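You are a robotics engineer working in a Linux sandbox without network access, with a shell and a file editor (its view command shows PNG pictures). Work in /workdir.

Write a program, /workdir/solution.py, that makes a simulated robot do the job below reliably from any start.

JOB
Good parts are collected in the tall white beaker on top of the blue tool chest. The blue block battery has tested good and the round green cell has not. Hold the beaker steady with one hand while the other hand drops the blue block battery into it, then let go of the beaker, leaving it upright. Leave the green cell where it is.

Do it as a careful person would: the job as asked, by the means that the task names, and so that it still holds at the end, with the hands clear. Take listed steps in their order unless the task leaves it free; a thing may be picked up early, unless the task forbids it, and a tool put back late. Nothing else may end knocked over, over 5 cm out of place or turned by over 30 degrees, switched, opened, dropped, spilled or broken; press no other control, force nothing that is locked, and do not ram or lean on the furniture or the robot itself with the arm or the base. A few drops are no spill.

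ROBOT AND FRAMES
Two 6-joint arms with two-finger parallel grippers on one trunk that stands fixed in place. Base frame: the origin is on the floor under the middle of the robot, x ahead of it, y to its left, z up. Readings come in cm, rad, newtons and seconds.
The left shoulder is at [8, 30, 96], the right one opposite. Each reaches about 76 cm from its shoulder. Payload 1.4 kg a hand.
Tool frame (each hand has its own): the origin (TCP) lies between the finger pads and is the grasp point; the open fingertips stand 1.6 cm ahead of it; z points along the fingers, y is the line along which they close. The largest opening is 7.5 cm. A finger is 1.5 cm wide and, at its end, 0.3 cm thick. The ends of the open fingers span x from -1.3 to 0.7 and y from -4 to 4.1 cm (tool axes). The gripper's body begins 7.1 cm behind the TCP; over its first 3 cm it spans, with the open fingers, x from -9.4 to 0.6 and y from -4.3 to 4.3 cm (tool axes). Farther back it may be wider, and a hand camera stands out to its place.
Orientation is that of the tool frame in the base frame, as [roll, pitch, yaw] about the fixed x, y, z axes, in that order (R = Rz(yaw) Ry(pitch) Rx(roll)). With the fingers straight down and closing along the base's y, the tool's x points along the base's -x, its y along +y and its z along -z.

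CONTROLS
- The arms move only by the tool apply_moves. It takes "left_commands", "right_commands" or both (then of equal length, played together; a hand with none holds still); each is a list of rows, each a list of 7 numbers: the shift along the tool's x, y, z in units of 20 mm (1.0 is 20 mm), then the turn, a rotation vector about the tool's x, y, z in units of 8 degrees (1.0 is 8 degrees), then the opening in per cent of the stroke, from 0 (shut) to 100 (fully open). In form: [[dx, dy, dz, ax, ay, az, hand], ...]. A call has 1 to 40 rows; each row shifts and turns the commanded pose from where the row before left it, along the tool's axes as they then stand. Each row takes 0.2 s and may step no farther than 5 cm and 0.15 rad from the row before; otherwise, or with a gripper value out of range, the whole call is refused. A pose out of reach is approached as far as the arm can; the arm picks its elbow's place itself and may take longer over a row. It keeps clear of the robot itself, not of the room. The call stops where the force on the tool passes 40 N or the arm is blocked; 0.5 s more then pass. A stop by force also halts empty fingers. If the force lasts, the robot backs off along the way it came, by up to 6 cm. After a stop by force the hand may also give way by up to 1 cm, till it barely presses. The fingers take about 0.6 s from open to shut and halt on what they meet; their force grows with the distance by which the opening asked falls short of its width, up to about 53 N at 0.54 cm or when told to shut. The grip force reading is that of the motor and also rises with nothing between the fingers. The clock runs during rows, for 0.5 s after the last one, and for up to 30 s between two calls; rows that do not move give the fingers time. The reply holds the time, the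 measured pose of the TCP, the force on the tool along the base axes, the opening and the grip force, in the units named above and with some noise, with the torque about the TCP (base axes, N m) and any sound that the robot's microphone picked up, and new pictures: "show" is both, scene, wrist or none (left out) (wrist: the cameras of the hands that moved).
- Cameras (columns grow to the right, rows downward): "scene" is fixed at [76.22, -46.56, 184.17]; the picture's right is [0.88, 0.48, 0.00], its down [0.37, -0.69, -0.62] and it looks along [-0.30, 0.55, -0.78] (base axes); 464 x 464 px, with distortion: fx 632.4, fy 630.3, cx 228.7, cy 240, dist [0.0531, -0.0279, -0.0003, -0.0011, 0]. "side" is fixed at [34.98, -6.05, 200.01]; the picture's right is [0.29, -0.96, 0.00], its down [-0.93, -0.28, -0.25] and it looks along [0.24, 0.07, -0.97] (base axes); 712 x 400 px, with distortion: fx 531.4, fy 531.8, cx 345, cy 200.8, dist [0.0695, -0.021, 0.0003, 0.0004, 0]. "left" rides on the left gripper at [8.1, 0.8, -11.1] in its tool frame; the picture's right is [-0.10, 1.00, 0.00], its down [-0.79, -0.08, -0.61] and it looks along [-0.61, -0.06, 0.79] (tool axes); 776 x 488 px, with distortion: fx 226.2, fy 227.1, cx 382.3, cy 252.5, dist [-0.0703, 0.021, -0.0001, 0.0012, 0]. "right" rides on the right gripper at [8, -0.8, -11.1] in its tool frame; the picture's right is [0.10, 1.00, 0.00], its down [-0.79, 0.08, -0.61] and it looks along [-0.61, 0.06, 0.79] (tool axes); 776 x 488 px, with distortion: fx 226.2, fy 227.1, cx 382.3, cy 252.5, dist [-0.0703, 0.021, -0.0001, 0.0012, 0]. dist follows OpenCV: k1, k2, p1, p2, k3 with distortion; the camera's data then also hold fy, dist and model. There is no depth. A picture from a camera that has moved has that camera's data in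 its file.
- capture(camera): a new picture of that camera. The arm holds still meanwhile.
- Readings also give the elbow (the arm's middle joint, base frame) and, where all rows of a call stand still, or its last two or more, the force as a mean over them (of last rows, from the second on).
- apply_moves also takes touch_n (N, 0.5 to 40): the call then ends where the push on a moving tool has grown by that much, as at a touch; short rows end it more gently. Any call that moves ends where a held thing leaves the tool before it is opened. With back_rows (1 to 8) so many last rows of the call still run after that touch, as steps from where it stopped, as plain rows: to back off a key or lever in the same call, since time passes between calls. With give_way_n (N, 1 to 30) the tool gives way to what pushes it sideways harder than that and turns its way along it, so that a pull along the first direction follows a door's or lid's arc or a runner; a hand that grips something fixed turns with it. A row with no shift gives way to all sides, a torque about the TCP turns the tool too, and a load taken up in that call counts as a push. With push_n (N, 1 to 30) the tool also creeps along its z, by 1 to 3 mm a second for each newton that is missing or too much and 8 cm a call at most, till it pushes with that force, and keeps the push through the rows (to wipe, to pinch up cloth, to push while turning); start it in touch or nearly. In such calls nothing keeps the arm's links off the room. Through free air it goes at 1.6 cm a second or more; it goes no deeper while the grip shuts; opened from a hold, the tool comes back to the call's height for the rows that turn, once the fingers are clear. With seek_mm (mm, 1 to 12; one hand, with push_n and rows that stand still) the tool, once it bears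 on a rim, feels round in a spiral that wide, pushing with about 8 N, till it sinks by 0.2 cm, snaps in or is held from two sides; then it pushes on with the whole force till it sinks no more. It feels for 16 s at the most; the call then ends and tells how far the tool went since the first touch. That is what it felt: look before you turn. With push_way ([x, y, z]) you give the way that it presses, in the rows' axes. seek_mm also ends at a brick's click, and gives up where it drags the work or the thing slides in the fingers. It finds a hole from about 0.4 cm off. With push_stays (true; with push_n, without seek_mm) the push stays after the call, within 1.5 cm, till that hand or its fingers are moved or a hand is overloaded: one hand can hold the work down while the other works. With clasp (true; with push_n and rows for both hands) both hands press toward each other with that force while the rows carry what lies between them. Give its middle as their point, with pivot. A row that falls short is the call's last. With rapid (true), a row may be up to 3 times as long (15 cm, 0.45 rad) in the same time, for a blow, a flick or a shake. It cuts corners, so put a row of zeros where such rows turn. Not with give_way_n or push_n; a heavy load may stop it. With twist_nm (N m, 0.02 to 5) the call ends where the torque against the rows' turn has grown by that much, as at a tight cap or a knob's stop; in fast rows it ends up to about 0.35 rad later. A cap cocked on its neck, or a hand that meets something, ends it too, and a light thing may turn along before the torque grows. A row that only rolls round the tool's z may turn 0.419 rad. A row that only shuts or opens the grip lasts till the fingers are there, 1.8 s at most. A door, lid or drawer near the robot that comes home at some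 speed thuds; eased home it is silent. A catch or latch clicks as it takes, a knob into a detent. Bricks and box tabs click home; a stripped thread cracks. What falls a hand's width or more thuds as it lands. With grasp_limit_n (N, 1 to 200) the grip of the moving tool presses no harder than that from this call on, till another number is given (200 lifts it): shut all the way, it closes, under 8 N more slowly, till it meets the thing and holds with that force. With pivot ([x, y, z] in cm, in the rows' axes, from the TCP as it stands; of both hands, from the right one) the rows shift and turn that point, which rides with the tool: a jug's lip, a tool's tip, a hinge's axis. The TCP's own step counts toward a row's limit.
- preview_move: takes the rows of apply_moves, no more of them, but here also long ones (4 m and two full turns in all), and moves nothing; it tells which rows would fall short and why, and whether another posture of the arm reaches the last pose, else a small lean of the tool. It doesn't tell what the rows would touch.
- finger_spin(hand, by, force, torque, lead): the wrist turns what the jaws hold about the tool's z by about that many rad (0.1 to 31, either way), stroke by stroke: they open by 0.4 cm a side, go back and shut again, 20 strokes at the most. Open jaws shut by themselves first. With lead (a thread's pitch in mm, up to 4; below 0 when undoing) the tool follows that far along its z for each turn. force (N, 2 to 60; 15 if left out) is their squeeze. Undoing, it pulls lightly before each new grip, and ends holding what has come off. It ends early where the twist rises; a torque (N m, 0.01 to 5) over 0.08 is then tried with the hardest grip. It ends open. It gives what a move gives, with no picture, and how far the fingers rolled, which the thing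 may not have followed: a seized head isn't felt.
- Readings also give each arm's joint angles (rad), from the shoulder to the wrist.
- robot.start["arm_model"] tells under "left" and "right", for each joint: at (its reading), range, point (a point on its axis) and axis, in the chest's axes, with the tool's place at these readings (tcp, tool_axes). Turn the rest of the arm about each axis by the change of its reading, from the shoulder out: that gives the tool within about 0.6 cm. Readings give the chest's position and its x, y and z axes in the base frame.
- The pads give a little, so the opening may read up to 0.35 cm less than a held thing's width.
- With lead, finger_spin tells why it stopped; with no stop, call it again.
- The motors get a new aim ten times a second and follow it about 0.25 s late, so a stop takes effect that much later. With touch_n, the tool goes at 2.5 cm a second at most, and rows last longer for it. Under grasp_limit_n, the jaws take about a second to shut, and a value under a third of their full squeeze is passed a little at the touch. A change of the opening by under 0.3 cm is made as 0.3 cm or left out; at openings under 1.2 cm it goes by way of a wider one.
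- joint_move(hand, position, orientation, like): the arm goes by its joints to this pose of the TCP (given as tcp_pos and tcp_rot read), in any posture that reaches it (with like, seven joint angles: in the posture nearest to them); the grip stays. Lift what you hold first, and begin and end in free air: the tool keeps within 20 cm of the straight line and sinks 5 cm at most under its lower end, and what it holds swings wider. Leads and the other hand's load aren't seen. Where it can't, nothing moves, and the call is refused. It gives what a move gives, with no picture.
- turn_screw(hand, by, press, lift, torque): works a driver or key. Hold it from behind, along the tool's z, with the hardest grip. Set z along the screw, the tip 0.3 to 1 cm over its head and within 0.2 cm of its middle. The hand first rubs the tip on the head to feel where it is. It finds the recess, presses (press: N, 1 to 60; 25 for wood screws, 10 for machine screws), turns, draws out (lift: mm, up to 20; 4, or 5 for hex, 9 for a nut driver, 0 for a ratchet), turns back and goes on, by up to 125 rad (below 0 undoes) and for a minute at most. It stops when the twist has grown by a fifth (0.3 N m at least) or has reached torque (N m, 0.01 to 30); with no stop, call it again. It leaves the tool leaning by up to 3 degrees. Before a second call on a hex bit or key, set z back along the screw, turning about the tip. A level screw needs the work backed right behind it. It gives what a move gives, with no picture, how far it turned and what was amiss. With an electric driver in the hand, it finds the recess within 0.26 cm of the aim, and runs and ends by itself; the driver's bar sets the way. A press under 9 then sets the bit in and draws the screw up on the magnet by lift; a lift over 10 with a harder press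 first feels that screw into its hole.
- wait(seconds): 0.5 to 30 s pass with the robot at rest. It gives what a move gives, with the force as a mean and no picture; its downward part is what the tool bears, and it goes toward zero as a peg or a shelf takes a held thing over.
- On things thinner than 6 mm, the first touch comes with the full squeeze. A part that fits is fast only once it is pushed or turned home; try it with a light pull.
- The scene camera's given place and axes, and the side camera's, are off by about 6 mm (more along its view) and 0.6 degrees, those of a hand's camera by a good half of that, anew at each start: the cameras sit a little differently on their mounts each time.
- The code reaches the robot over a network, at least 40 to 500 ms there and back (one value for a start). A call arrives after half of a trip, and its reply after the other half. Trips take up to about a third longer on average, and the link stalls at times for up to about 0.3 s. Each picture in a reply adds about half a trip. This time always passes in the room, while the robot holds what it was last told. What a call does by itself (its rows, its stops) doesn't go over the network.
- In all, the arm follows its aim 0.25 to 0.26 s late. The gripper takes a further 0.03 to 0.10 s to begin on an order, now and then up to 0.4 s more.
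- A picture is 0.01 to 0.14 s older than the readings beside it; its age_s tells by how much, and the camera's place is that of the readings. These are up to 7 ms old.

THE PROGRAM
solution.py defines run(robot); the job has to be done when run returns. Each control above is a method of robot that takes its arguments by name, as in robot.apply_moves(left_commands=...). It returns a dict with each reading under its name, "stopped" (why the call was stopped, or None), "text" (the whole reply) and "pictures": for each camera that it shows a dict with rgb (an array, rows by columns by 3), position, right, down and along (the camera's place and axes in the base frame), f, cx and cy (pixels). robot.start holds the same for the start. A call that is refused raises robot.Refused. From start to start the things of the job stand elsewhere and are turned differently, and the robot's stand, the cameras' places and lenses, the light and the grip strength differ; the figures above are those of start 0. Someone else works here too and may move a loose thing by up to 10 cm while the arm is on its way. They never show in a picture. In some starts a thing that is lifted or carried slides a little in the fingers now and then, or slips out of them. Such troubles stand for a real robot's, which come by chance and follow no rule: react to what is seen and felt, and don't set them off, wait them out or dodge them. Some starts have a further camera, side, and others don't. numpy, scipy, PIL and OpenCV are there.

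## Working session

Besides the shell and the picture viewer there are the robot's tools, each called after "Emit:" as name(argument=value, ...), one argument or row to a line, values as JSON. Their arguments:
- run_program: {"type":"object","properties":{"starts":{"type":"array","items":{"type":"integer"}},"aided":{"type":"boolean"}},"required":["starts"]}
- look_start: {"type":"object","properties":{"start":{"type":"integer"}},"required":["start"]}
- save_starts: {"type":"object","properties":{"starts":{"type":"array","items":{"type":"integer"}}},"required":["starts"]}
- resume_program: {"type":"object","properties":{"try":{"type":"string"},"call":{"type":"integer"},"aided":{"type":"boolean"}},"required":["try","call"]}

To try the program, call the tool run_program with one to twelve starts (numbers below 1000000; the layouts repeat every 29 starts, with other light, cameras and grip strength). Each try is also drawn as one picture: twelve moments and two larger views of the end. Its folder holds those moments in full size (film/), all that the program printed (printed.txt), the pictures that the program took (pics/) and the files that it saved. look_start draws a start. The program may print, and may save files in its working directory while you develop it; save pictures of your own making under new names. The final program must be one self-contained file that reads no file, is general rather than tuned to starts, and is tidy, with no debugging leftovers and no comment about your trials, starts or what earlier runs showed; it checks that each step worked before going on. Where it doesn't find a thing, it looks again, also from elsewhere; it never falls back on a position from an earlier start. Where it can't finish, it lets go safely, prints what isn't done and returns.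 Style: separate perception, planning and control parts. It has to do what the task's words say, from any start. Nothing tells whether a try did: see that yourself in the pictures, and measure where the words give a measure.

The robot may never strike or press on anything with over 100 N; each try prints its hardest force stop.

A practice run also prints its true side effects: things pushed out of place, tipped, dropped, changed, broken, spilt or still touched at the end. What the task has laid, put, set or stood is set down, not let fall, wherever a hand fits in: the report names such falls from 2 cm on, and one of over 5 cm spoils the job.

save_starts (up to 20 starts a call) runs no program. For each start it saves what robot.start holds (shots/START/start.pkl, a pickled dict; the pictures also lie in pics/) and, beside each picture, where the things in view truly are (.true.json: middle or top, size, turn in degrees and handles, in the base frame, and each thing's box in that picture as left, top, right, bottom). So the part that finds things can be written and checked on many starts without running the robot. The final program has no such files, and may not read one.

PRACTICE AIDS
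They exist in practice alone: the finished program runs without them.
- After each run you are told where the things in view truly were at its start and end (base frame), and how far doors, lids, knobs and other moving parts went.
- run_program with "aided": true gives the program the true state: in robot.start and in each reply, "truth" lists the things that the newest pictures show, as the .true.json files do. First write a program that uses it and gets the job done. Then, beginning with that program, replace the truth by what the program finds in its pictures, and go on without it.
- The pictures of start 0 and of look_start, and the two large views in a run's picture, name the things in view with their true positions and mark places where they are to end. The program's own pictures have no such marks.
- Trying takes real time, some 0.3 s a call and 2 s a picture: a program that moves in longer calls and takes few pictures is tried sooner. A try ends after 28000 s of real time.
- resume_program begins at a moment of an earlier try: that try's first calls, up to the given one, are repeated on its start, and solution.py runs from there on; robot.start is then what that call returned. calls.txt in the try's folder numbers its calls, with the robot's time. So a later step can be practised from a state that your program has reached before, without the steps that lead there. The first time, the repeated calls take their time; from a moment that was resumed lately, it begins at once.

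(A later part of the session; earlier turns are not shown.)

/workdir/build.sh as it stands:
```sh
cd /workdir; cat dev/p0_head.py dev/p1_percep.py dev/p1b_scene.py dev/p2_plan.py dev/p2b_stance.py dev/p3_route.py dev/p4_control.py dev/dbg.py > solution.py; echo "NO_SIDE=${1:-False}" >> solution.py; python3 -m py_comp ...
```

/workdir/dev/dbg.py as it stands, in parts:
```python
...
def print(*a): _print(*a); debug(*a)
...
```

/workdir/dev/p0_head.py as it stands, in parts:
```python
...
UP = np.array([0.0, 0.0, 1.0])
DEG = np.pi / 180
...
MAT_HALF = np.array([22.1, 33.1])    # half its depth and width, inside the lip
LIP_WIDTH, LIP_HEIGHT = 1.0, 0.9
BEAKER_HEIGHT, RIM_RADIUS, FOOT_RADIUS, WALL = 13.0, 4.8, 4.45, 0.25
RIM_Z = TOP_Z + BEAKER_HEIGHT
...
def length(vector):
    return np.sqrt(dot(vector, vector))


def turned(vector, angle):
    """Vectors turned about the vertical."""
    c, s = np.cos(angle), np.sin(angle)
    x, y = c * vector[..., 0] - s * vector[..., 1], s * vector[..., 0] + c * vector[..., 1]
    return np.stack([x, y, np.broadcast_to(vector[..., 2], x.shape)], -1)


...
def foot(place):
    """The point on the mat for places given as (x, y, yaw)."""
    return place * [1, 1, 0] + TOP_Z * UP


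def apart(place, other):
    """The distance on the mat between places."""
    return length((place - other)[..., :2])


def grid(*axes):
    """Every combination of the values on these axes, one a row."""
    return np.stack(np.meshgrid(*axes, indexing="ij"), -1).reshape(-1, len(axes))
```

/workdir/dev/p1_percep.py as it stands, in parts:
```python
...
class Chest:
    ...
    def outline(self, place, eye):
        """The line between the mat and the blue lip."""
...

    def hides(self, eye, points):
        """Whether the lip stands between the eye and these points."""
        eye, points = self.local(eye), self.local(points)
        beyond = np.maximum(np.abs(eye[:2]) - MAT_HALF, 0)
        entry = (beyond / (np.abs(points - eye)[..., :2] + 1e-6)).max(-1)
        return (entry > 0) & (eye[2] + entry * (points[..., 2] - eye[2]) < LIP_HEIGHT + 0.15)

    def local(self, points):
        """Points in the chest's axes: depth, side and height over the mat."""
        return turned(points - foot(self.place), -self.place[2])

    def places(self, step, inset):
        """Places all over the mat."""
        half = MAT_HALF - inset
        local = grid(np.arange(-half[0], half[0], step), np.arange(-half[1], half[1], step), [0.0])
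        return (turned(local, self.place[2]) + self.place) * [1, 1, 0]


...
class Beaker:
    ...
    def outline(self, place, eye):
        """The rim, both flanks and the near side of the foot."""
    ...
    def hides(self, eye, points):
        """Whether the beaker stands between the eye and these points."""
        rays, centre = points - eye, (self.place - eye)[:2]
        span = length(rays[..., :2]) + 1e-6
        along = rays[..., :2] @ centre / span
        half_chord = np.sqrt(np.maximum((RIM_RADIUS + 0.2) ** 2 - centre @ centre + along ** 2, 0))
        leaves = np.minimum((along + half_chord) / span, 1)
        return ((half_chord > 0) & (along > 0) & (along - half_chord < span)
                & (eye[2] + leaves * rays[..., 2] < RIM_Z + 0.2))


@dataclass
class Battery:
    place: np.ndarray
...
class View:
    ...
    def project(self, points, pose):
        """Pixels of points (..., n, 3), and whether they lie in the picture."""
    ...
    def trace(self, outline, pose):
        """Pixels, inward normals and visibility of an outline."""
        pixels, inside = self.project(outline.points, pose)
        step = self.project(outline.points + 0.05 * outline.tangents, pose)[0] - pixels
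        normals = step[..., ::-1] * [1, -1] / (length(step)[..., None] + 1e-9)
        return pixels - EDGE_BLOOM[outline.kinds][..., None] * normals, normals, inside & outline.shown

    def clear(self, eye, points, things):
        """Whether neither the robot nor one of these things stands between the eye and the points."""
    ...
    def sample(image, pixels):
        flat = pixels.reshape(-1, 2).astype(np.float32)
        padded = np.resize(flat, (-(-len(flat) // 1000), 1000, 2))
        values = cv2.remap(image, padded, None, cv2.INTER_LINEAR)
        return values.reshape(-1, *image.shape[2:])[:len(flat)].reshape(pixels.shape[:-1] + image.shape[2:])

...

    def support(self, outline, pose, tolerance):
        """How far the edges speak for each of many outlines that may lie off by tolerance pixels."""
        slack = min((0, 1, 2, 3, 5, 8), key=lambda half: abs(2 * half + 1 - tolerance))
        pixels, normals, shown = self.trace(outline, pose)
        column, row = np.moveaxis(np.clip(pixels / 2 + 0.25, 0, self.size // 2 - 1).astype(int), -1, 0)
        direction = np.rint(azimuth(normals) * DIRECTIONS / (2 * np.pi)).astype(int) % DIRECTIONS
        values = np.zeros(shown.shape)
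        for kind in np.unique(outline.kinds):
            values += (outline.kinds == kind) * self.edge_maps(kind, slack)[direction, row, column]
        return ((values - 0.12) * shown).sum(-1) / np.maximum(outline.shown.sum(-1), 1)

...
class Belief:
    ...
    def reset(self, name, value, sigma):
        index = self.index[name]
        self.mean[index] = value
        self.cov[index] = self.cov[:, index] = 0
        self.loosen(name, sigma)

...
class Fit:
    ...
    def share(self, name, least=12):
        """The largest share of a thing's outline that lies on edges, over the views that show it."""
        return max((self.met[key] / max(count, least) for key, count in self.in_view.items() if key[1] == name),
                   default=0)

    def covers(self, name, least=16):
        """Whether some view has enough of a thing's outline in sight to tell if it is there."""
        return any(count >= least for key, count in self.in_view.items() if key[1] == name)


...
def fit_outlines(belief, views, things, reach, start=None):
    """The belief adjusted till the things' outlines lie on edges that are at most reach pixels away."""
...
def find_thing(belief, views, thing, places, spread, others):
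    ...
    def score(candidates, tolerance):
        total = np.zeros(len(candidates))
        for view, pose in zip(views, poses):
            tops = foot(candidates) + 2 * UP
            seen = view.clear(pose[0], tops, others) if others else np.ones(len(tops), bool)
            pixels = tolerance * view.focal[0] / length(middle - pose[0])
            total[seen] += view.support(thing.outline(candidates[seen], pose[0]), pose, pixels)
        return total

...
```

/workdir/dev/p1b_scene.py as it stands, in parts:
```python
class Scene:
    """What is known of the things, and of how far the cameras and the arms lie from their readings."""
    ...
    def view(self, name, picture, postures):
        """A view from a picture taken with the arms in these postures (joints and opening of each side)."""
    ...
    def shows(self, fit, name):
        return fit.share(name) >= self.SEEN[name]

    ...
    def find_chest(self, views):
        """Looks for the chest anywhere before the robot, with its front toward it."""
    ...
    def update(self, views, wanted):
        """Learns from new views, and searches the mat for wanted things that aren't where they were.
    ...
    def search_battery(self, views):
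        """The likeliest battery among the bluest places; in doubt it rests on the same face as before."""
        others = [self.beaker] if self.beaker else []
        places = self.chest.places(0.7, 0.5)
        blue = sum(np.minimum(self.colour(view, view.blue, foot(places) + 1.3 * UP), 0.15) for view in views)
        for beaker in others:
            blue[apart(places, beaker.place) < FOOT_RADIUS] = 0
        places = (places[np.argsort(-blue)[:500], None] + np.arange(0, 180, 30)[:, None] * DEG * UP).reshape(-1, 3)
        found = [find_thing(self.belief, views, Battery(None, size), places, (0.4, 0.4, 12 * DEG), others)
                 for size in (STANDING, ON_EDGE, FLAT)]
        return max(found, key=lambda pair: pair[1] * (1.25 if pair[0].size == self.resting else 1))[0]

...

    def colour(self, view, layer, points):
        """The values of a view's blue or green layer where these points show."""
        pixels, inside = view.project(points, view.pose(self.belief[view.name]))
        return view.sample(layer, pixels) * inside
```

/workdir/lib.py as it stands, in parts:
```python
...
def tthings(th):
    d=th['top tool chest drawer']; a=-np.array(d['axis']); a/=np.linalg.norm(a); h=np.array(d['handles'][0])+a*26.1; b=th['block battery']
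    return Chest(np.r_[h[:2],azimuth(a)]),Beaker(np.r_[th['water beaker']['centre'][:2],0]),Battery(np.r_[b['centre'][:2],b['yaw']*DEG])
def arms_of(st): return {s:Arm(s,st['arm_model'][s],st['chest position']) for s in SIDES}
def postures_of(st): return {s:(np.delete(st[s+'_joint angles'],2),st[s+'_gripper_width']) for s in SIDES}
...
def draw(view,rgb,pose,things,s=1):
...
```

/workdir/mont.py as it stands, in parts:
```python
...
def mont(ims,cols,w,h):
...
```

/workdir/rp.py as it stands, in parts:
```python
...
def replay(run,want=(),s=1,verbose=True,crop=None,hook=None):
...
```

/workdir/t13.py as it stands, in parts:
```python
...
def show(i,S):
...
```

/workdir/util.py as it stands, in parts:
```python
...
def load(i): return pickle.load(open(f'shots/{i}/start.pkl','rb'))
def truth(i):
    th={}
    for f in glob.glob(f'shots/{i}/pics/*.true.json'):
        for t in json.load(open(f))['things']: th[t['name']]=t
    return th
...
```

View /workdir/v/m.png

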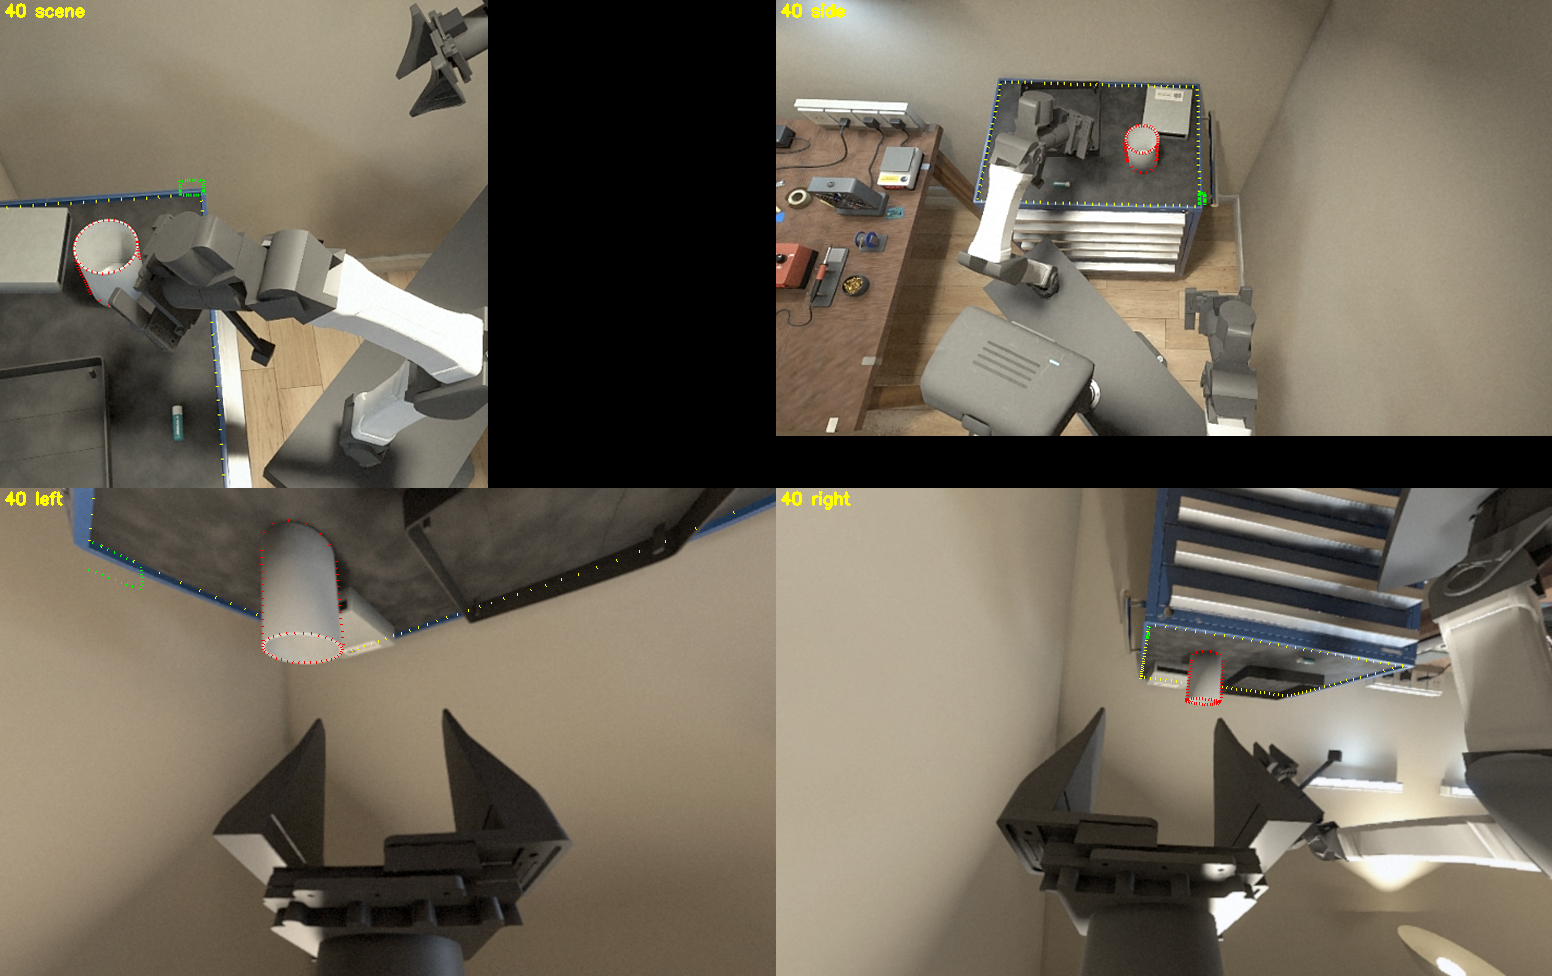

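```bash
cd /workdir && python3 - <<'E'
import re
p='dev/p1_percep.py'; s=open(p).read()
a=s.index('    def hides(self, eye, points):\n        """Whether the lip stands'); b=s.index('    def local(self, points):')
s=s[:a]+'''    def hides(self, eye, points):
        """Whether the blue lip lies on the line of sight to these points, before or behind them."""
        eye, points = self.local(eye), self.local(points)
        rays = points - eye
        blur = 0.15 + 0.005 * length(rays)
        slope = rays[..., :2] / np.maximum(-rays[..., 2:], 1e-3)
        high, low = ((np.abs(eye[:2] + (eye[2] - z)[..., None] * slope) - MAT_HALF).max(-1)
                     for z in (LIP_HEIGHT + blur, -blur))
        return (np.maximum(high, low) > -blur) & (np.minimum(high, low) < LIP_WIDTH + blur)

'''+s[b:]
open(p,'w').write(s)
p='dev/p1b_scene.py'; s=open(p).read()
s=s.replace('''        others = [self.beaker] if self.beaker else []
        places = self.chest.places(0.7, 0.5)
        blue = sum(np.minimum(self.colour(view, view.blue, foot(places) + 1.3 * UP), 0.15) for view in views)
        for beaker in others:
            blue[apart(places, beaker.place) < FOOT_RADIUS] = 0
''','''        others = [thing for thing in (self.chest, self.beaker) if thing]
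        places = self.chest.places(0.7, 0.5)
        blue = sum(np.minimum(self.colour(view, view.blue, foot(places) + 1.3 * UP, others), 0.15) for view in views)
''')
s=s.replace('''    def colour(self, view, layer, points):
        """The values of a view's blue or green layer where these points show."""
        pixels, inside = view.project(points, view.pose(self.belief[view.name]))
        return view.sample(layer, pixels) * inside''','''    def colour(self, view, layer, points, others=()):
        """The values of a view's blue or green layer at those of the points that it shows."""
        pose = view.pose(self.belief[view.name])
        pixels, inside = view.project(points, pose)
        return view.sample(layer, pixels) * inside * view.clear(pose[0], points, others)''')
open(p,'w').write(s)
E
cat t12.py; cat util.py; ls runs
```

```text
from lib import *
cams=sys.argv[1].split(',')
for i in range(40):
    st=load(i); th=truth(i); C,B,T=tthings(th); S=Scene(arms_of(st)); t=time.time()
    V=[S.view(c,st['pictures'][c],postures_of(st)) for c in cams]
    S.find_chest(V); t1=time.time()
    if not S.chest: print(i,'NO CHEST'); continue
    seen=S.update(V,('beaker','battery')); S.find_cell(V); t2=time.time()
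    f=fit_outlines(S.belief,V,[x for x in(S.chest,S.beaker,S.battery) if x],3)
    print(i,'chest',(S.chest.place-C.place)/[1,1,DEG],'beaker',S.beaker and rel(S.chest,S.beaker.place)-rel(C,B.place),'bat',S.battery and (rel(S.chest,S.battery.place)-rel(C,T.place),int(((S.battery.place[2]-T.place[2])/DEG+90)%180-90),S.battery.size==STANDING),
      'cell',None if S.cell is None else np.round(apart(S.cell,np.r_[th['rechargeable cell']['centre']]),1),' '.join(f'{f.met[k]}/{f.in_view[k]}' for k in f.met),'%.1f %.1f'%(t1-t,t2-t1),flush=True)
import pickle, json, glob, numpy as np, cv2
from mont import mont
def load(i): return pickle.load(open(f'shots/{i}/start.pkl','rb'))
def truth(i):
    th={}
    for f in glob.glob(f'shots/{i}/pics/*.true.json'):
        for t in json.load(open(f))['things']: th[t['name']]=t
    return th
def loadpic(png):
    d=json.load(open(png[:-4]+'.json')); d['rgb']=cv2.imread(png)[...,::-1].copy(); return d
def K(c): return np.array([[c['f'],0,c['cx']],[0,c['fy'],c['cy']],[0,0,1.]])
def RC(c): return np.array([c['right'],c['down'],c['along']],float)
def proj(c,P):
    X=(np.atleast_2d(P)-np.array(c['position']))@RC(c).T
    return cv2.projectPoints(X.astype(float),np.zeros(3),np.zeros(3),K(c),np.array(c['dist'],float))[0][:,0]
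def ray(c,uv):
    n=cv2.undistortPoints(np.array(uv,float).reshape(-1,1,2),K(c),np.array(c['dist'],float))[:,0]
    return np.c_[n,np.ones(len(n))]@RC(c)
def onz(c,uv,z):
    r=ray(c,uv); p=np.array(c['position']); return p+r*((z-p[2])/r[:,2])[:,None]
def ortho(c,z,x0,x1,y0,y1,s):
    xs=np.arange(x1,x0,-1/s); ys=np.arange(y1,y0,-1/s)
    X,Y=np.meshgrid(xs,ys,indexing='ij')
    uv=proj(c,np.c_[X.ravel(),Y.ravel(),np.full(X.size,z)]).reshape(*X.shape,2).astype(np.float32)
    im=cv2.remap(c['rgb'],uv[...,0],uv[...,1],cv2.INTER_LINEAR)
    for x in range(int(np.ceil(x0/20))*20,int(x1),20):
        r=min(int((x1-x)*s),im.shape[0]-1); im[r,::3]=(255,255,0); cv2.putText(im,str(x),(2,r-2),0,0.4,(255,0,255),1)
    for y in range(int(np.ceil(y0/20))*20,int(y1),20):
        r=min(int((y1-y)*s),im.shape[1]-1); im[::3,r]=(255,255,0); cv2.putText(im,str(y),(r+2,im.shape[0]-4),0,0.4,(255,0,255),1)
    return im
003_start0
004_start0
004_start1
004_start14
004_start16
004_start20
004_start22
004_start7
005_start21
005_start7
006_start21
007_start12
007_start21
007_start7
008_start15
008_start21
008_start28
008_start4
008_start5
009_start21
010_start15
010_start28
010_start4
010_start5
```

```bash
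cd /workdir && cat > t17.py <<'E'
from lib import *
from rp import replay
def probe(S,V,label,tr):
    V=[v for v in V if v.name in S.aligned]
    if not V or not S.beaker: return
    th=S.search_battery(V); b=copy.deepcopy(S.belief); b.reset('battery',th.place,(1,1,12*DEG))
    f=fit_outlines(b,V,[S.chest,S.beaker,th],6); pl=f.mean[b.index['battery']]
    ks=[k for k in f.met if k[1]=='battery']
    ev=sum(max(f.met[k]-0.35*f.in_view[k],0) for k in ks)
    ins=foot(pl)+turned(grid(*[np.linspace(-.3,.3,3)]*3)*th.size,pl[2])+th.size[2]/2*UP
    bl=[];gr=[]
    for v in V:
        pose=v.pose(f.mean[b.index[v.name]]); px,i=v.project(ins,pose); i=i&v.clear(pose[0],ins,[S.chest,S.beaker])
        if i.sum()>6: bl.append(v.sample(v.blue,px)[i].mean()); gr.append(v.sample(v.green,px)[i].mean())
    ok='TRUE ' if tr is not None and apart(pl,tr)<2.5 else 'none ' if tr is None else 'WRONG'
    print(ok,label,'ev %.1f'%ev,'share %.2f'%f.share('battery'),th.size[2],pl[:2].round(0),' '.join(f'{k[0][:2]} {f.met[k]}/{f.in_view[k]}' for k in ks),'blue',np.round(bl,2),'green',np.round(gr,2),flush=True)
if sys.argv[1]=='runs':
    for run in sys.argv[2:]:
        def hook(S,vs,wanted,k):
            if 'battery' in wanted and S.beaker:
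                t=[x for x in vs[-1].truth if x['name']=='block battery']
                tr=np.array(t[0]['centre']) if t and apart(np.array(t[0]['centre']),S.beaker.place)>4.5 else None
                probe(S,vs,f'{run} {k}',tr)
        replay(run,verbose=False,hook=hook)
else:
    cams=sys.argv[1].split(',')
    for i in eval(sys.argv[2]):
        st=load(i); th=truth(i); C,B,T=tthings(th); S=Scene(arms_of(st))
        V=[S.view(c,st['pictures'][c],postures_of(st)) for c in cams]
        S.find_chest(V)
        if not S.chest: continue
        S.update(V,('beaker',)); probe(S,V,str(i),T.place)
        W=[]
        for c,v in zip(cams,V):
            p=dict(st['pictures'][c]); pts=foot(T.place)+turned(grid(*[[-.65,.65]]*3)*T.size,T.place[2])+T.size[2]/2*UP
            pts=pts+[*(S.chest.place-C.place)[:2],0]
            px=v.project(pts,v.pose(S.belief[c]))[0]; m=np.zeros(p['rgb'].shape[:2],np.uint8); cv2.fillConvexPoly(m,cv2.convexHull(px.astype(np.int32)),1); m=cv2.dilate(m,np.ones((7,7),np.uint8))
            p['rgb']=cv2.inpaint(np.ascontiguousarray(p['rgb']),m,3,cv2.INPAINT_TELEA); W.append(S.view(c,p,postures_of(st)))
        probe(S,W,str(i),None)
E
(python3 t17.py runs 010_start15 010_start5 010_start4 010_start28 009_start21 > v/a.txt 2>&1 &  python3 t17.py scene,side "range(29)" > v/b.txt 2>&1; wait); cat v/a.txt; sort -s -k1,1 v/b.txt
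```

```text
TRUE  010_start15 9 ev 20.1 share 1.00 4.45 [47. 26.] sc 0/0 si 31/31 blue [0.2] green [0.]
none  010_start15 40 ev 0.0 share 0.00 1.7 [54. 16.] sc 0/2 si 0/8 le 0/11 ri 0/11 blue [] green []
none  010_start15 59 ev 1.8 share 0.47 1.7 [53. 16.] ri 7/15 sc 0/5 si 0/8 blue [0.23] green [0.]
none  010_start15 63 ev 0.0 share 0.00 1.7 [65. 26.] sc 0/0 si 0/13 ri 0/16 blue [0. 0.] green [0. 0.]
none  010_start15 69 ev 0.0 share 0.00 1.7 [20. 72.] ri 0/2 sc 0/0 si 0/18 blue [0.] green [0.01]
none  010_start15 73 ev 0.0 share 0.00 4.45 [78. 41.] sc 0/3 si 0/16 ri 0/17 blue [0. 0.] green [0. 0.]
none  010_start15 79 ev 0.0 share 0.00 2.55 [56. 18.] ri 0/16 sc 0/0 si 0/14 blue [0. 0.] green [0. 0.]
none  010_start15 83 ev 0.0 share 0.00 4.45 [78. 41.] sc 0/5 si 0/16 ri 0/17 blue [0. 0.] green [0. 0.]
none  010_start15 92 ev 0.0 share 0.00 1.7 [66. 28.] sc 0/11 si 0/15 le 0/8 ri 0/16 blue [0. 0.] green [0. 0.]
none  010_start15 98 ev 18.4 share 0.85 1.7 [66. 25.] sc 8/9 si 11/13 le 8/18 ri 11/16 blue [0.] green [0.]
TRUE  010_start5 9 ev 21.6 share 1.00 4.45 [ 62. -27.] sc 21/26 si 15/15 blue [0.24 0.26] green [0. 0.]
none  010_start5 34 ev 0.3 share 0.08 1.7 [55. 36.] sc 0/5 si 0/10 le 0/0 ri 1/2 blue [0.] green [0.]
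none  010_start5 40 ev 0.0 share 0.00 1.7 [ 54. -26.] ri 0/0 sc 0/0 si 0/9 blue [] green []
none  010_start5 45 ev 0.0 share 0.08 1.7 [ 54. -26.] sc 0/0 si 0/8 le 1/3 ri 0/12 blue [0.] green [0.]
none  010_start5 53 ev 0.0 share 0.00 1.7 [54. 36.] ri 0/0 sc 0/5 si 0/10 blue [] green []
none  010_start5 58 ev 0.0 share 0.08 1.7 [ 54. -26.] sc 0/0 si 0/8 le 1/3 ri 0/12 blue [0.] green [0.]
none  010_start5 64 ev 0.0 share 0.00 1.7 [ 54. -26.] ri 0/0 sc 0/0 si 0/9 blue [] green []
none  010_start5 69 ev 7.1 share 0.42 4.45 [ 86. -29.] sc 3/3 si 5/5 le 0/16 ri 5/9 blue [0.] green [0.]
none  010_start5 75 ev 0.0 share 0.00 1.7 [ 54. -26.] ri 0/0 sc 0/0 si 0/9 blue [] green []
none  010_start5 80 ev 0.0 share 0.08 1.7 [ 54. -26.] sc 0/0 si 0/9 le 1/3 ri 0/12 blue [0. 0.] green [0. 0.]
none  010_start5 86 ev 0.0 share 0.00 1.7 [ 54. -26.] sc 0/10 si 0/9 le 0/3 ri 0/11 blue [0. 0.] green [0. 0.]
none  010_start5 92 ev 0.0 share 0.00 1.7 [ 57. -28.] sc 0/11 si 0/11 le 0/10 ri 0/12 blue [0. 0.] green [0. 0.]
none  010_start5 98 ev 0.0 share 0.08 1.7 [ 54. -26.] sc 0/0 si 0/8 le 1/3 ri 0/12 blue [0.] green [0.]
none  010_start5 106 ev 0.0 share 0.00 1.7 [54. 36.] ri 0/0 sc 0/5 si 0/10 blue [] green []
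none  010_start5 111 ev 0.0 share 0.08 1.7 [ 54. -26.] sc 0/0 si 0/9 le 1/3 ri 0/12 blue [0. 0.] green [0. 0.]
none  010_start5 117 ev 0.0 share 0.00 1.7 [ 54. -26.] ri 0/0 sc 0/0 si 0/9 blue [0.] green [0.]
none  010_start5 122 ev 0.0 share 0.08 1.7 [ 54. -26.] sc 0/0 si 0/9 le 1/3 ri 0/12 blue [0. 0.] green [0. 0.]
none  010_start5 128 ev 0.0 share 0.00 1.7 [ 54. -26.] ri 0/0 sc 0/0 si 0/9 blue [] green []
none  010_start5 133 ev 0.0 share 0.00 1.7 [ 56. -28.] sc 0/0 si 0/11 le 0/13 ri 0/12 blue [0.] green [0.]
none  010_start5 139 ev 0.0 share 0.00 1.7 [ 54. -26.] ri 0/0 sc 0/0 si 0/9 blue [] green []
none  010_start5 144 ev 0.6 share 0.17 1.7 [ 54. -26.] sc 0/0 si 0/9 le 2/4 ri 0/12 blue [0. 0.] green [0. 0.]
none  010_start5 152 ev 0.0 share 0.00 1.7 [ 54. -26.] ri 0/0 sc 0/0 si 0/9 blue [] green []
none  010_start5 157 ev 0.6 share 0.17 1.7 [ 54. -26.] sc 0/0 si 0/9 le 2/4 ri 0/12 blue [0. 0.] green [0. 0.]
none  010_start5 163 ev 0.0 share 0.00 1.7 [ 56. -28.] ri 0/12 sc 0/2 si 0/10 blue [0.] green [0.]
none  010_start5 168 ev 6.7 share 0.42 4.45 [ 85. -29.] sc 4/6 si 5/6 le 0/16 ri 5/9 blue [0.] green [0.]
none  010_start5 174 ev 0.0 share 0.00 1.7 [ 54. -26.] sc 0/9 si 0/9 le 0/3 ri 0/11 blue [0. 0. 0.] green [0. 0. 0.]
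none  010_start5 180 ev 0.0 share 0.00 2.55 [88. 36.] sc 0/12 si 0/19 le 0/14 ri 0/13 blue [0.   0.04] green [0.   0.01]
TRUE  010_start4 9 ev 20.8 share 1.00 4.45 [ 65. -13.] sc 0/0 si 32/32 blue [0.15] green [0.01]
none  010_start4 34 ev 0.0 share 0.00 4.45 [93. -1.] sc 0/16 si 0/0 le 0/22 ri 0/21 blue [0.   0.   0.03] green [0. 0. 0.]
TRUE  010_start28 9 ev 40.6 share 1.00 4.45 [ 63. -16.] sc 31/32 si 32/32 blue [0.15 0.09] green [0.01 0.02]
none  010_start28 34 ev 0.0 share 0.00 2.55 [95.  2.] sc 0/0 si 0/0 le 0/20 ri 0/15 blue [0. 0.] green [0. 0.]
TRUE  009_start21 9 ev 20.8 share 1.00 4.45 [ 54. -10.] sc 0/0 si 32/32 blue [0.18] green [0.01]
none  009_start21 34 ev 0.0 share 0.00 2.55 [86. 36.] sc 0/0 si 0/17 le 0/13 ri 0/6 blue [0.   0.01] green [0.   0.02]
TRUE  0 ev 38.6 share 1.00 4.45 [65. -8.] sc 29/32 si 32/32 blue [0.2 0.2] green [0. 0.]
TRUE  1 ev 32.5 share 1.00 4.45 [ 59. -14.] sc 18/18 si 32/32 blue [0.21 0.24] green [0. 0.]
TRUE  2 ev 35.6 share 1.00 4.45 [ 61. -15.] sc 32/32 si 26/32 blue [0.24 0.04] green [0.   0.02]
TRUE  3 ev 26.8 share 0.92 4.45 [ 57. -24.] sc 23/28 si 22/24 blue [0.26 0.16] green [0.   0.01]
TRUE  4 ev 39.6 share 1.00 4.45 [ 65. -13.] sc 30/32 si 32/32 blue [0.26 0.15] green [0.   0.01]
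TRUE  5 ev 22.3 share 1.00 4.45 [ 62. -27.] sc 22/27 si 15/15 blue [0.25 0.27] green [0. 0.]
TRUE  6 ev 13.8 share 1.00 4.45 [ 69. -27.] sc 9/16 si 16/16 blue [0.2] green [0.01]
TRUE  7 ev 39.6 share 1.00 4.45 [58. -9.] sc 30/32 si 32/32 blue [0.24 0.2 ] green [0.01 0.  ]
TRUE  8 ev 33.3 share 0.93 4.45 [ 69. -15.] sc 28/30 si 27/32 blue [0.29 0.29] green [0. 0.]
TRUE  9 ev 0.0 share 0.00 1.7 [ 60. -26.] sc 0/9 si 0/8 blue [] green []
TRUE  10 ev 20.8 share 1.00 4.45 [ 59. -17.] sc 32/32 si 1/32 blue [0.2  0.01] green [0.01 0.  ]
TRUE  11 ev 33.8 share 1.00 4.45 [ 56. -13.] sc 24/24 si 28/28 blue [0.19 0.13] green [0.01 0.02]
TRUE  12 ev 37.6 share 0.97 4.45 [ 57. -11.] sc 31/32 si 29/32 blue [0.28 0.22] green [0. 0.]
TRUE  13 ev 41.6 share 1.00 4.45 [ 63. -11.] sc 32/32 si 32/32 blue [0.24 0.11] green [0.   0.03]
TRUE  14 ev 28.0 share 1.00 4.45 [61. -7.] sc 16/16 si 27/27 blue [0.28 0.08] green [0.   0.02]
TRUE  15 ev 39.0 share 1.00 4.45 [47. 26.] sc 32/32 si 28/28 blue [0.19 0.2 ] green [0.01 0.  ]
TRUE  16 ev 20.8 share 1.00 4.45 [63. 34.] si 32/32 blue [0.23] green [0.]
TRUE  17 ev 38.4 share 1.00 4.45 [ 60. -25.] sc 32/32 si 27/27 blue [0.28 0.21] green [0. 0.]
TRUE  18 ev 35.6 share 1.00 4.45 [ 57. -17.] sc 32/32 si 26/32 blue [0.22 0.19] green [0.01 0.01]
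TRUE  19 ev 17.8 share 0.91 4.45 [56. -3.] sc 4/13 si 29/32 blue [0.2] green [0.]
TRUE  20 ev 35.8 share 1.00 4.45 [ 56. -21.] sc 23/23 si 32/32 blue [0.28 0.18] green [0.   0.01]
TRUE  21 ev 41.6 share 1.00 4.45 [ 54. -10.] sc 32/32 si 32/32 blue [0.2  0.18] green [0.01 0.01]
TRUE  22 ev 41.6 share 1.00 4.45 [62. -6.] sc 32/32 si 32/32 blue [0.27 0.14] green [0.   0.02]
TRUE  23 ev 29.9 share 1.00 4.45 [ 52. -22.] sc 19/19 si 27/27 blue [0.21 0.21] green [0. 0.]
TRUE  24 ev 22.7 share 1.00 4.45 [ 57. -15.] sc 14/16 si 22/22 blue [0.25] green [0.]
TRUE  25 ev 34.8 share 1.00 4.45 [ 59. -14.] sc 22/23 si 32/32 blue [0.2 0.2] green [0.01 0.01]
TRUE  26 ev 25.4 share 1.00 4.45 [ 62. -25.] sc 15/15 si 24/24 blue [0.2  0.19] green [0.01 0.01]
TRUE  27 ev 14.5 share 1.00 1.7 [57. 19.] sc 7/12 si 18/18 blue [0.16 0.18] green [0. 0.]
TRUE  28 ev 40.6 share 1.00 4.45 [ 62. -16.] sc 31/32 si 32/32 blue [0.15 0.09] green [0.01 0.02]
none  0 ev 0.0 share 0.00 1.7 [ 54. -26.] sc 0/0 si 0/10 blue [0.] green [0.]
none  1 ev 0.0 share 0.00 1.7 [ 55. -21.] sc 0/7 si 0/9 blue [] green []
none  2 ev 11.8 share 0.72 4.45 [59. 11.] sc 4/32 si 23/32 blue [0.02 0.06] green [0.06 0.13]
none  3 ev 2.8 share 0.53 4.45 [ 58. -26.] sc 0/15 si 8/15 blue [0.   0.05] green [0.   0.01]
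none  4 ev 0.0 share 0.00 1.7 [55. 41.] sc 0/0 si 0/11 blue [0.] green [0.]
none  5 ev 0.0 share 0.00 1.7 [ 55. -27.] sc 0/0 si 0/10 blue [0.] green [0.]
none  6 ev 0.0 share 0.00 1.7 [ 55. -26.] sc 0/0 si 0/9 blue [] green []
none  7 ev 0.0 share 0.00 1.7 [44. 46.] sc 0/0 si 0/10 blue [] green []
none  8 ev 0.0 share 0.00 1.7 [ 64. -22.] sc 0/0 si 0/18 blue [0.01] green [0.01]
none  9 ev 0.0 share 0.00 1.7 [ 60. -26.] sc 0/10 si 0/9 blue [] green []
none  10 ev 0.0 share 0.00 4.45 [67. 36.] sc 0/13 si 0/14 blue [0.] green [0.]
none  11 ev 0.0 share 0.00 1.7 [ 55. -26.] sc 0/4 si 0/11 blue [0.] green [0.]
none  12 ev 6.8 share 0.56 4.45 [50. 27.] sc 4/32 si 18/32 blue [0.03 0.05] green [0.1  0.12]
none  13 ev 0.0 share 0.00 4.45 [55. 36.] sc 0/0 si 0/10 blue [] green []
none  14 ev 0.0 share 0.00 1.7 [ 60. -21.] sc 0/7 si 0/11 blue [0.] green [0.]
none  15 ev 4.1 share 0.59 4.45 [46. 25.] sc 10/17 si 0/18 blue [0.1  0.04] green [0.03 0.02]
none  16 ev 7.4 share 0.81 4.45 [64. 33.] si 13/16 blue [0.11] green [0.04]
none  17 ev 0.0 share 0.00 4.45 [ 45. -26.] sc 0/0 si 0/12 blue [0.] green [0.]
none  18 ev 0.0 share 0.00 4.45 [70. 36.] sc 0/12 si 0/15 blue [0.01] green [0.]
none  19 ev 0.0 share 0.00 4.45 [ 49. -12.] sc 0/8 si 0/11 blue [0.] green [0.]
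none  20 ev 2.1 share 0.50 4.45 [ 55. -21.] sc 7/14 si 2/16 blue [0.06 0.06] green [0.03 0.01]
none  21 ev 0.0 share 0.00 4.45 [ 49. -24.] sc 0/6 si 0/15 blue [0. 0.] green [0. 0.]
none  22 ev 0.0 share 0.00 1.7 [ 50. -10.] sc 0/7 si 0/16 blue [0.] green [0.]
none  23 ev 0.0 share 0.00 4.45 [ 51. -10.] sc 0/0 si 0/1 blue [] green []
none  24 ev 2.4 share 0.50 4.45 [ 56. -17.] sc 1/16 si 8/16 blue [0.11] green [0.02]
none  25 ev 0.0 share 0.00 1.7 [ 55. -27.] sc 0/2 si 0/9 blue [] green []
none  26 ev 2.9 share 0.50 2.55 [ 59. -27.] sc 0/7 si 6/9 blue [] green []
none  27 ev 0.2 share 0.33 1.7 [55. 17.] sc 0/8 si 4/11 blue [0.06] green [0.01]
none  28 ev 0.0 share 0.00 4.45 [60. 41.] sc 0/0 si 0/7 blue [0.] green [0.]
```

```bash
cd /workdir && python3 - <<'E'
p='dev/p1_percep.py'; s=open(p).read()
s=s.replace("blur = 0.15 + 0.005 * length(rays)","blur = 0.1 + 0.003 * length(rays)")
s=s.replace('''    def places(self, step, inset):''','''    def carries(self, place):
        return (np.abs(self.local(foot(place))[..., :2]) < MAT_HALF - 0.4).all(-1)

    def places(self, step, inset):''')
s=s.replace('''    def support(self, outline, pose, tolerance):
        """How far the edges speak for each of many outlines that may lie off by tolerance pixels."""
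        slack = min((0, 1, 2, 3, 5, 8), key=lambda half: abs(2 * half + 1 - tolerance))
        pixels, normals, shown = self.trace(outline, pose)
''','''    def support(self, outline, pose, tolerance, others=()):
        """How far the edges speak for each of many outlines that may lie off by tolerance pixels."""
        slack = min((0, 1, 2, 3, 5, 8), key=lambda half: abs(2 * half + 1 - tolerance))
        pixels, normals, shown = self.trace(outline, pose)
        for other in others:
            shown = shown & ~other.hides(pose[0], outline.points)
''')
s=s.replace('''            tops = foot(candidates) + 2 * UP
            seen = view.clear(pose[0], tops, others) if others else np.ones(len(tops), bool)
            pixels = tolerance * view.focal[0] / length(middle - pose[0])
            total[seen] += view.support(thing.outline(candidates[seen], pose[0]), pose, pixels)''','''            seen = view.clear(pose[0], foot(candidates) + 2 * UP, ()) if others else np.ones(len(candidates), bool)
            pixels = tolerance * view.focal[0] / length(middle - pose[0])
            total[seen] += view.support(thing.outline(candidates[seen], pose[0]), pose, pixels, others)''')
s=s.replace('''    def hides(self, eye, points):
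        return np.zeros(points.shape[:-1], bool)
''','''    def core(self):
        """Points spread through the block's inside."""
        local = (grid(*[[-0.3, 0, 0.3]] * 3) + UP / 2) * self.size
        return foot(self.place) + turned(local, self.place[2])

    def hides(self, eye, points):
        return np.zeros(points.shape[:-1], bool)
''')
s=s.replace('''    def covers(self, name, least=16):''','''    def evidence(self, name):
        """How many more of a thing's outline points lie on edges than chance could put there."""
        return sum(max(self.met[key] - 0.35 * count, 0) for key, count in self.in_view.items() if key[1] == name)

    def covers(self, name, least=16):''')
open(p,'w').write(s)
p='dev/p1b_scene.py'; s=open(p).read()
s=s.replace('''        blue = sum(np.minimum(self.colour(view, view.blue, foot(places) + 1.3 * UP, others), 0.15) for view in views)
''','''        blue = sum(np.clip(self.colour(view, view.blue - view.green, foot(places) + height * UP, others), 0, 0.15)
                   for view in views for height in (0.8, 1.7, 3.2))
''')
open(p,'w').write(s)
p='t17.py'; s=open(p).read()
s=s.replace("'share %.2f'%f.share('battery')","'share %.2f'%f.share('battery'),'on' if S.chest.carries(pl) else 'OFF'")
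open(p,'w').write(s)
E
(python3 t17.py runs 010_start15 010_start5 010_start4 010_start28 009_start21 > v/a.txt 2>&1 &  python3 t17.py scene,side "range(29)" > v/b.txt 2>&1; wait); cat v/a.txt v/b.txt | sort -s -k1,1 | grep -v "^none.*ev [012]\.[0-9] "
```

```text
TRUE  010_start15 9 ev 20.8 share 1.00 on 4.45 [47. 26.] sc 0/0 si 32/32 blue [0.2] green [0.]
TRUE  010_start5 9 ev 22.2 share 1.00 on 4.45 [ 62. -27.] sc 22/29 si 16/16 blue [0.24 0.26] green [0. 0.]
TRUE  010_start4 9 ev 20.8 share 1.00 on 4.45 [ 65. -13.] sc 0/0 si 32/32 blue [0.15] green [0.01]
TRUE  010_start28 9 ev 40.6 share 1.00 on 4.45 [ 63. -16.] sc 31/32 si 32/32 blue [0.15 0.09] green [0.01 0.02]
TRUE  009_start21 9 ev 20.8 share 1.00 on 4.45 [ 54. -10.] sc 0/0 si 32/32 blue [0.18] green [0.01]
TRUE  0 ev 38.6 share 1.00 on 4.45 [65. -8.] sc 29/32 si 32/32 blue [0.2 0.2] green [0. 0.]
TRUE  1 ev 32.5 share 1.00 on 4.45 [ 58. -14.] sc 18/18 si 32/32 blue [0.21 0.24] green [0. 0.]
TRUE  2 ev 35.6 share 1.00 on 4.45 [ 61. -15.] sc 32/32 si 26/32 blue [0.24 0.04] green [0.   0.02]
TRUE  3 ev 26.2 share 0.91 on 4.45 [ 57. -24.] sc 23/28 si 21/23 blue [0.26 0.16] green [0.   0.01]
TRUE  4 ev 39.6 share 1.00 on 4.45 [ 65. -13.] sc 30/32 si 32/32 blue [0.26 0.15] green [0.   0.01]
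TRUE  5 ev 23.9 share 1.00 on 4.45 [ 62. -27.] sc 23/29 si 17/17 blue [0.25 0.26] green [0. 0.]
TRUE  6 ev 19.1 share 1.00 on 4.45 [ 69. -27.] sc 15/20 si 17/17 blue [0.14 0.2 ] green [0.02 0.01]
TRUE  7 ev 39.6 share 1.00 on 4.45 [58. -9.] sc 30/32 si 32/32 blue [0.24 0.2 ] green [0.01 0.  ]
TRUE  8 ev 34.6 share 0.91 on 4.45 [ 69. -15.] sc 29/32 si 28/32 blue [0.29 0.29] green [0. 0.]
TRUE  9 ev 14.9 share 1.00 on 4.45 [ 61. -27.] sc 10/14 si 15/15 blue [0.04] green [0.]
TRUE  10 ev 20.8 share 1.00 on 4.45 [ 59. -17.] sc 32/32 si 1/32 blue [0.2  0.01] green [0.01 0.  ]
TRUE  11 ev 37.0 share 1.00 on 4.45 [ 56. -13.] sc 26/26 si 31/31 blue [0.19 0.13] green [0.01 0.02]
TRUE  12 ev 37.6 share 0.97 on 4.45 [ 57. -11.] sc 31/32 si 29/32 blue [0.28 0.22] green [0. 0.]
TRUE  13 ev 41.6 share 1.00 on 4.45 [ 63. -11.] sc 32/32 si 32/32 blue [0.24 0.11] green [0.   0.03]
TRUE  14 ev 29.6 share 1.00 on 4.45 [61. -7.] sc 18/18 si 28/29 blue [0.28 0.08] green [0.   0.02]
TRUE  15 ev 39.6 share 1.00 on 4.45 [47. 26.] sc 32/32 si 30/32 blue [0.19 0.2 ] green [0.01 0.  ]
TRUE  16 ev 20.8 share 1.00 on 4.45 [63. 34.] si 32/32 blue [0.23] green [0.]
TRUE  17 ev 40.3 share 1.00 on 4.45 [ 60. -25.] sc 32/32 si 30/30 blue [0.28 0.21] green [0. 0.]
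TRUE  18 ev 35.6 share 1.00 on 4.45 [ 57. -17.] sc 32/32 si 26/32 blue [0.22 0.19] green [0.01 0.01]
TRUE  19 ev 21.0 share 0.83 on 4.45 [56. -3.] sc 10/11 si 26/32 blue [0.2] green [0.]
TRUE  20 ev 40.3 share 1.00 on 4.45 [ 56. -21.] sc 30/30 si 32/32 blue [0.28 0.18] green [0.   0.01]
TRUE  21 ev 41.6 share 1.00 on 4.45 [ 54. -10.] sc 32/32 si 32/32 blue [0.2  0.18] green [0.01 0.01]
TRUE  22 ev 41.6 share 1.00 on 4.45 [62. -6.] sc 32/32 si 32/32 blue [0.27 0.14] green [0.   0.02]
TRUE  23 ev 32.1 share 1.00 on 4.45 [ 52. -22.] sc 19/20 si 31/31 blue [0.21 0.21] green [0. 0.]
TRUE  24 ev 26.9 share 1.00 on 4.45 [ 57. -15.] sc 15/18 si 28/28 blue [0.24] green [0.]
TRUE  25 ev 35.6 share 0.94 on 4.45 [ 59. -14.] sc 30/32 si 28/32 blue [0.19 0.19] green [0.01 0.01]
TRUE  26 ev 29.2 share 1.00 on 4.45 [ 62. -25.] sc 18/18 si 27/27 blue [0.18 0.19] green [0.01 0.01]
TRUE  27 ev 20.3 share 0.84 on 4.45 [56. 20.] sc 14/17 si 21/25 blue [0.28 0.19] green [0. 0.]
TRUE  28 ev 40.6 share 1.00 on 4.45 [ 62. -16.] sc 31/32 si 32/32 blue [0.15 0.09] green [0.01 0.02]
none  010_start15 63 ev 4.1 share 0.59 OFF 1.7 [27. 81.] sc 0/0 si 0/14 ri 10/17 blue [] green []
none  010_start15 69 ev 7.8 share 1.00 OFF 2.55 [80. 40.] ri 2/14 sc 0/2 si 12/12 blue [] green []
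none  010_start15 73 ev 10.4 share 0.92 OFF 2.55 [81. 41.] sc 0/0 si 11/11 ri 5/5 blue [] green []
none  010_start15 79 ev 8.4 share 1.00 OFF 2.55 [77. 37.] ri 2/18 sc 0/10 si 13/13 blue [] green []
none  010_start15 83 ev 14.0 share 1.00 OFF 2.55 [80. 40.] sc 0/2 si 12/12 ri 10/11 blue [] green []
none  010_start15 92 ev 3.6 share 0.50 on 2.55 [10. 60.] sc 0/0 si 0/10 le 0/0 ri 6/7 blue [0.] green [0.]
none  010_start5 34 ev 3.1 share 0.57 OFF 2.55 [ 90. -28.] sc 0/0 si 0/9 le 0/14 ri 8/14 blue [0.02] green [0.]
none  010_start5 92 ev 7.2 share 0.92 OFF 2.55 [ 54. -19.] sc 3/11 si 0/10 le 11/11 ri 1/11 blue [0.   0.   0.04 0.  ] green [0.   0.   0.01 0.  ]
none  010_start5 152 ev 3.5 share 0.58 OFF 2.55 [ 53. -27.] ri 0/0 sc 0/0 si 7/10 blue [] green []
none  010_start5 174 ev 6.7 share 0.55 OFF 2.55 [ 72. -29.] sc 3/14 si 8/16 le 0/0 ri 12/22 blue [] green []
none  010_start5 180 ev 7.2 share 0.92 OFF 2.55 [ 54. -19.] sc 3/11 si 0/10 le 11/11 ri 1/11 blue [0.   0.   0.04 0.  ] green [0.   0.   0.01 0.  ]
none  010_start4 34 ev 5.1 share 0.71 OFF 1.7 [ 95. -23.] sc 0/0 si 0/8 le 0/1 ri 10/14 blue [] green []
none  2 ev 6.0 share 0.58 OFF 2.55 [97. 41.] sc 7/15 si 7/8 blue [] green []
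none  3 ev 5.4 share 0.69 on 4.45 [ 57. -27.] sc 0/7 si 11/16 blue [] green []
none  5 ev 3.6 share 0.50 OFF 2.55 [ 60. -29.] sc 6/7 si 4/15 blue [] green []
none  7 ev 3.8 share 0.60 on 1.7 [ 58. -17.] sc 9/15 si 0/19 blue [0.] green [0.]
none  9 ev 6.5 share 0.83 on 4.45 [ 60. -27.] sc 0/6 si 10/10 blue [0.03 0.2 ] green [0. 0.]
none  11 ev 6.4 share 0.75 OFF 1.7 [ 54. -12.] sc 12/16 si 0/16 blue [] green []
none  13 ev 4.6 share 0.58 OFF 2.55 [54. 36.] sc 0/0 si 7/7 blue [] green []
none  14 ev 4.4 share 0.62 OFF 2.55 [59. -6.] sc 10/16 si 0/10 blue [] green []
none  15 ev 8.1 share 0.59 OFF 1.7 [45. 24.] sc 13/22 si 8/15 blue [0.13] green [0.02]
none  16 ev 8.4 share 0.79 on 4.45 [64. 33.] si 15/19 blue [0.11] green [0.04]
none  18 ev 4.8 share 0.42 OFF 2.55 [94. 36.] sc 5/8 si 5/7 blue [] green []
none  20 ev 6.0 share 0.65 OFF 4.45 [ 54. -22.] sc 0/12 si 13/20 blue [0.02 0.1 ] green [0.01 0.02]
none  22 ev 8.8 share 0.93 on 1.7 [ 67. -12.] sc 14/15 si 0/21 blue [0.] green [0.]
none  23 ev 3.5 share 0.58 OFF 4.45 [ 49. -22.] sc 0/10 si 7/10 blue [0.03] green [0.01]
none  24 ev 7.8 share 0.87 on 4.45 [ 57. -17.] sc 4/20 si 13/15 blue [0.   0.15] green [0.   0.02]
none  26 ev 7.4 share 0.74 OFF 2.55 [ 62. -28.] sc 0/15 si 14/19 blue [] green []
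none  27 ev 9.4 share 0.94 on 4.45 [57. 18.] sc 0/14 si 15/16 blue [0.13] green [0.02]
none  28 ev 5.8 share 0.83 on 1.7 [ 62. -21.] sc 10/12 si 0/15 blue [0.2 0. ] green [0. 0.]
```

```bash
cd /workdir && python3 - <<'E'
p='dev/p1_percep.py'; s=open(p).read()
s=s.replace('''    def carries(self, place):
        return (np.abs(self.local(foot(place))[..., :2]) < MAT_HALF - 0.4).all(-1)
''','''    def admits(self, places):
        """Whether a thing can be at these places."""
        return (np.abs(self.local(foot(places))[..., :2]) < MAT_HALF - 0.4).all(-1)
''')
s=s.replace('''                & (eye[2] + leaves * rays[..., 2] < RIM_Z + 0.2))
''','''                & (eye[2] + leaves * rays[..., 2] < RIM_Z + 0.2))

    def admits(self, places):
        return apart(places, self.place) > FOOT_RADIUS
''')
s=s.replace('''            total[seen] += view.support(thing.outline(candidates[seen], pose[0]), pose, pixels, others)
        return total
''','''            total[seen] += view.support(thing.outline(candidates[seen], pose[0]), pose, pixels, others)
        return total - sum(~other.admits(candidates) for other in others)
''')
open(p,'w').write(s)
p='t17.py'; s=open(p).read()
s=s.replace("carries","admits")
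open(p,'w').write(s)
E
cat > t18.py <<'E'
from lib import *
ims=[]
for i in eval(sys.argv[1]):
    st=load(i); th=truth(i); C,B,T=tthings(th); S=Scene(arms_of(st))
    V=[S.view(c,st['pictures'][c],postures_of(st)) for c in ('scene','side')]
    S.find_chest(V); S.update(V,('beaker','battery'))
    for v in V:
        pose=v.pose(S.belief[v.name]); im=draw(v,st['pictures'][v.name]['rgb'],pose,[S.chest,S.beaker,S.battery],6)
        c=(v.project(foot(T.place)[None]+2*UP,pose)[0][0]*6).astype(int); im=np.pad(im,((600,600),(600,600),(0,0)))
        ims.append((f'{i} {v.name}',im[max(c[1]+450,0):c[1]+750,max(c[0]+450,0):c[0]+750]))
cv2.imwrite('v/m.png',mont(ims,4,300,300)[...,::-1])
E
python3 t18.py "(9,27,2,10)"
```

```text
(no output)
```

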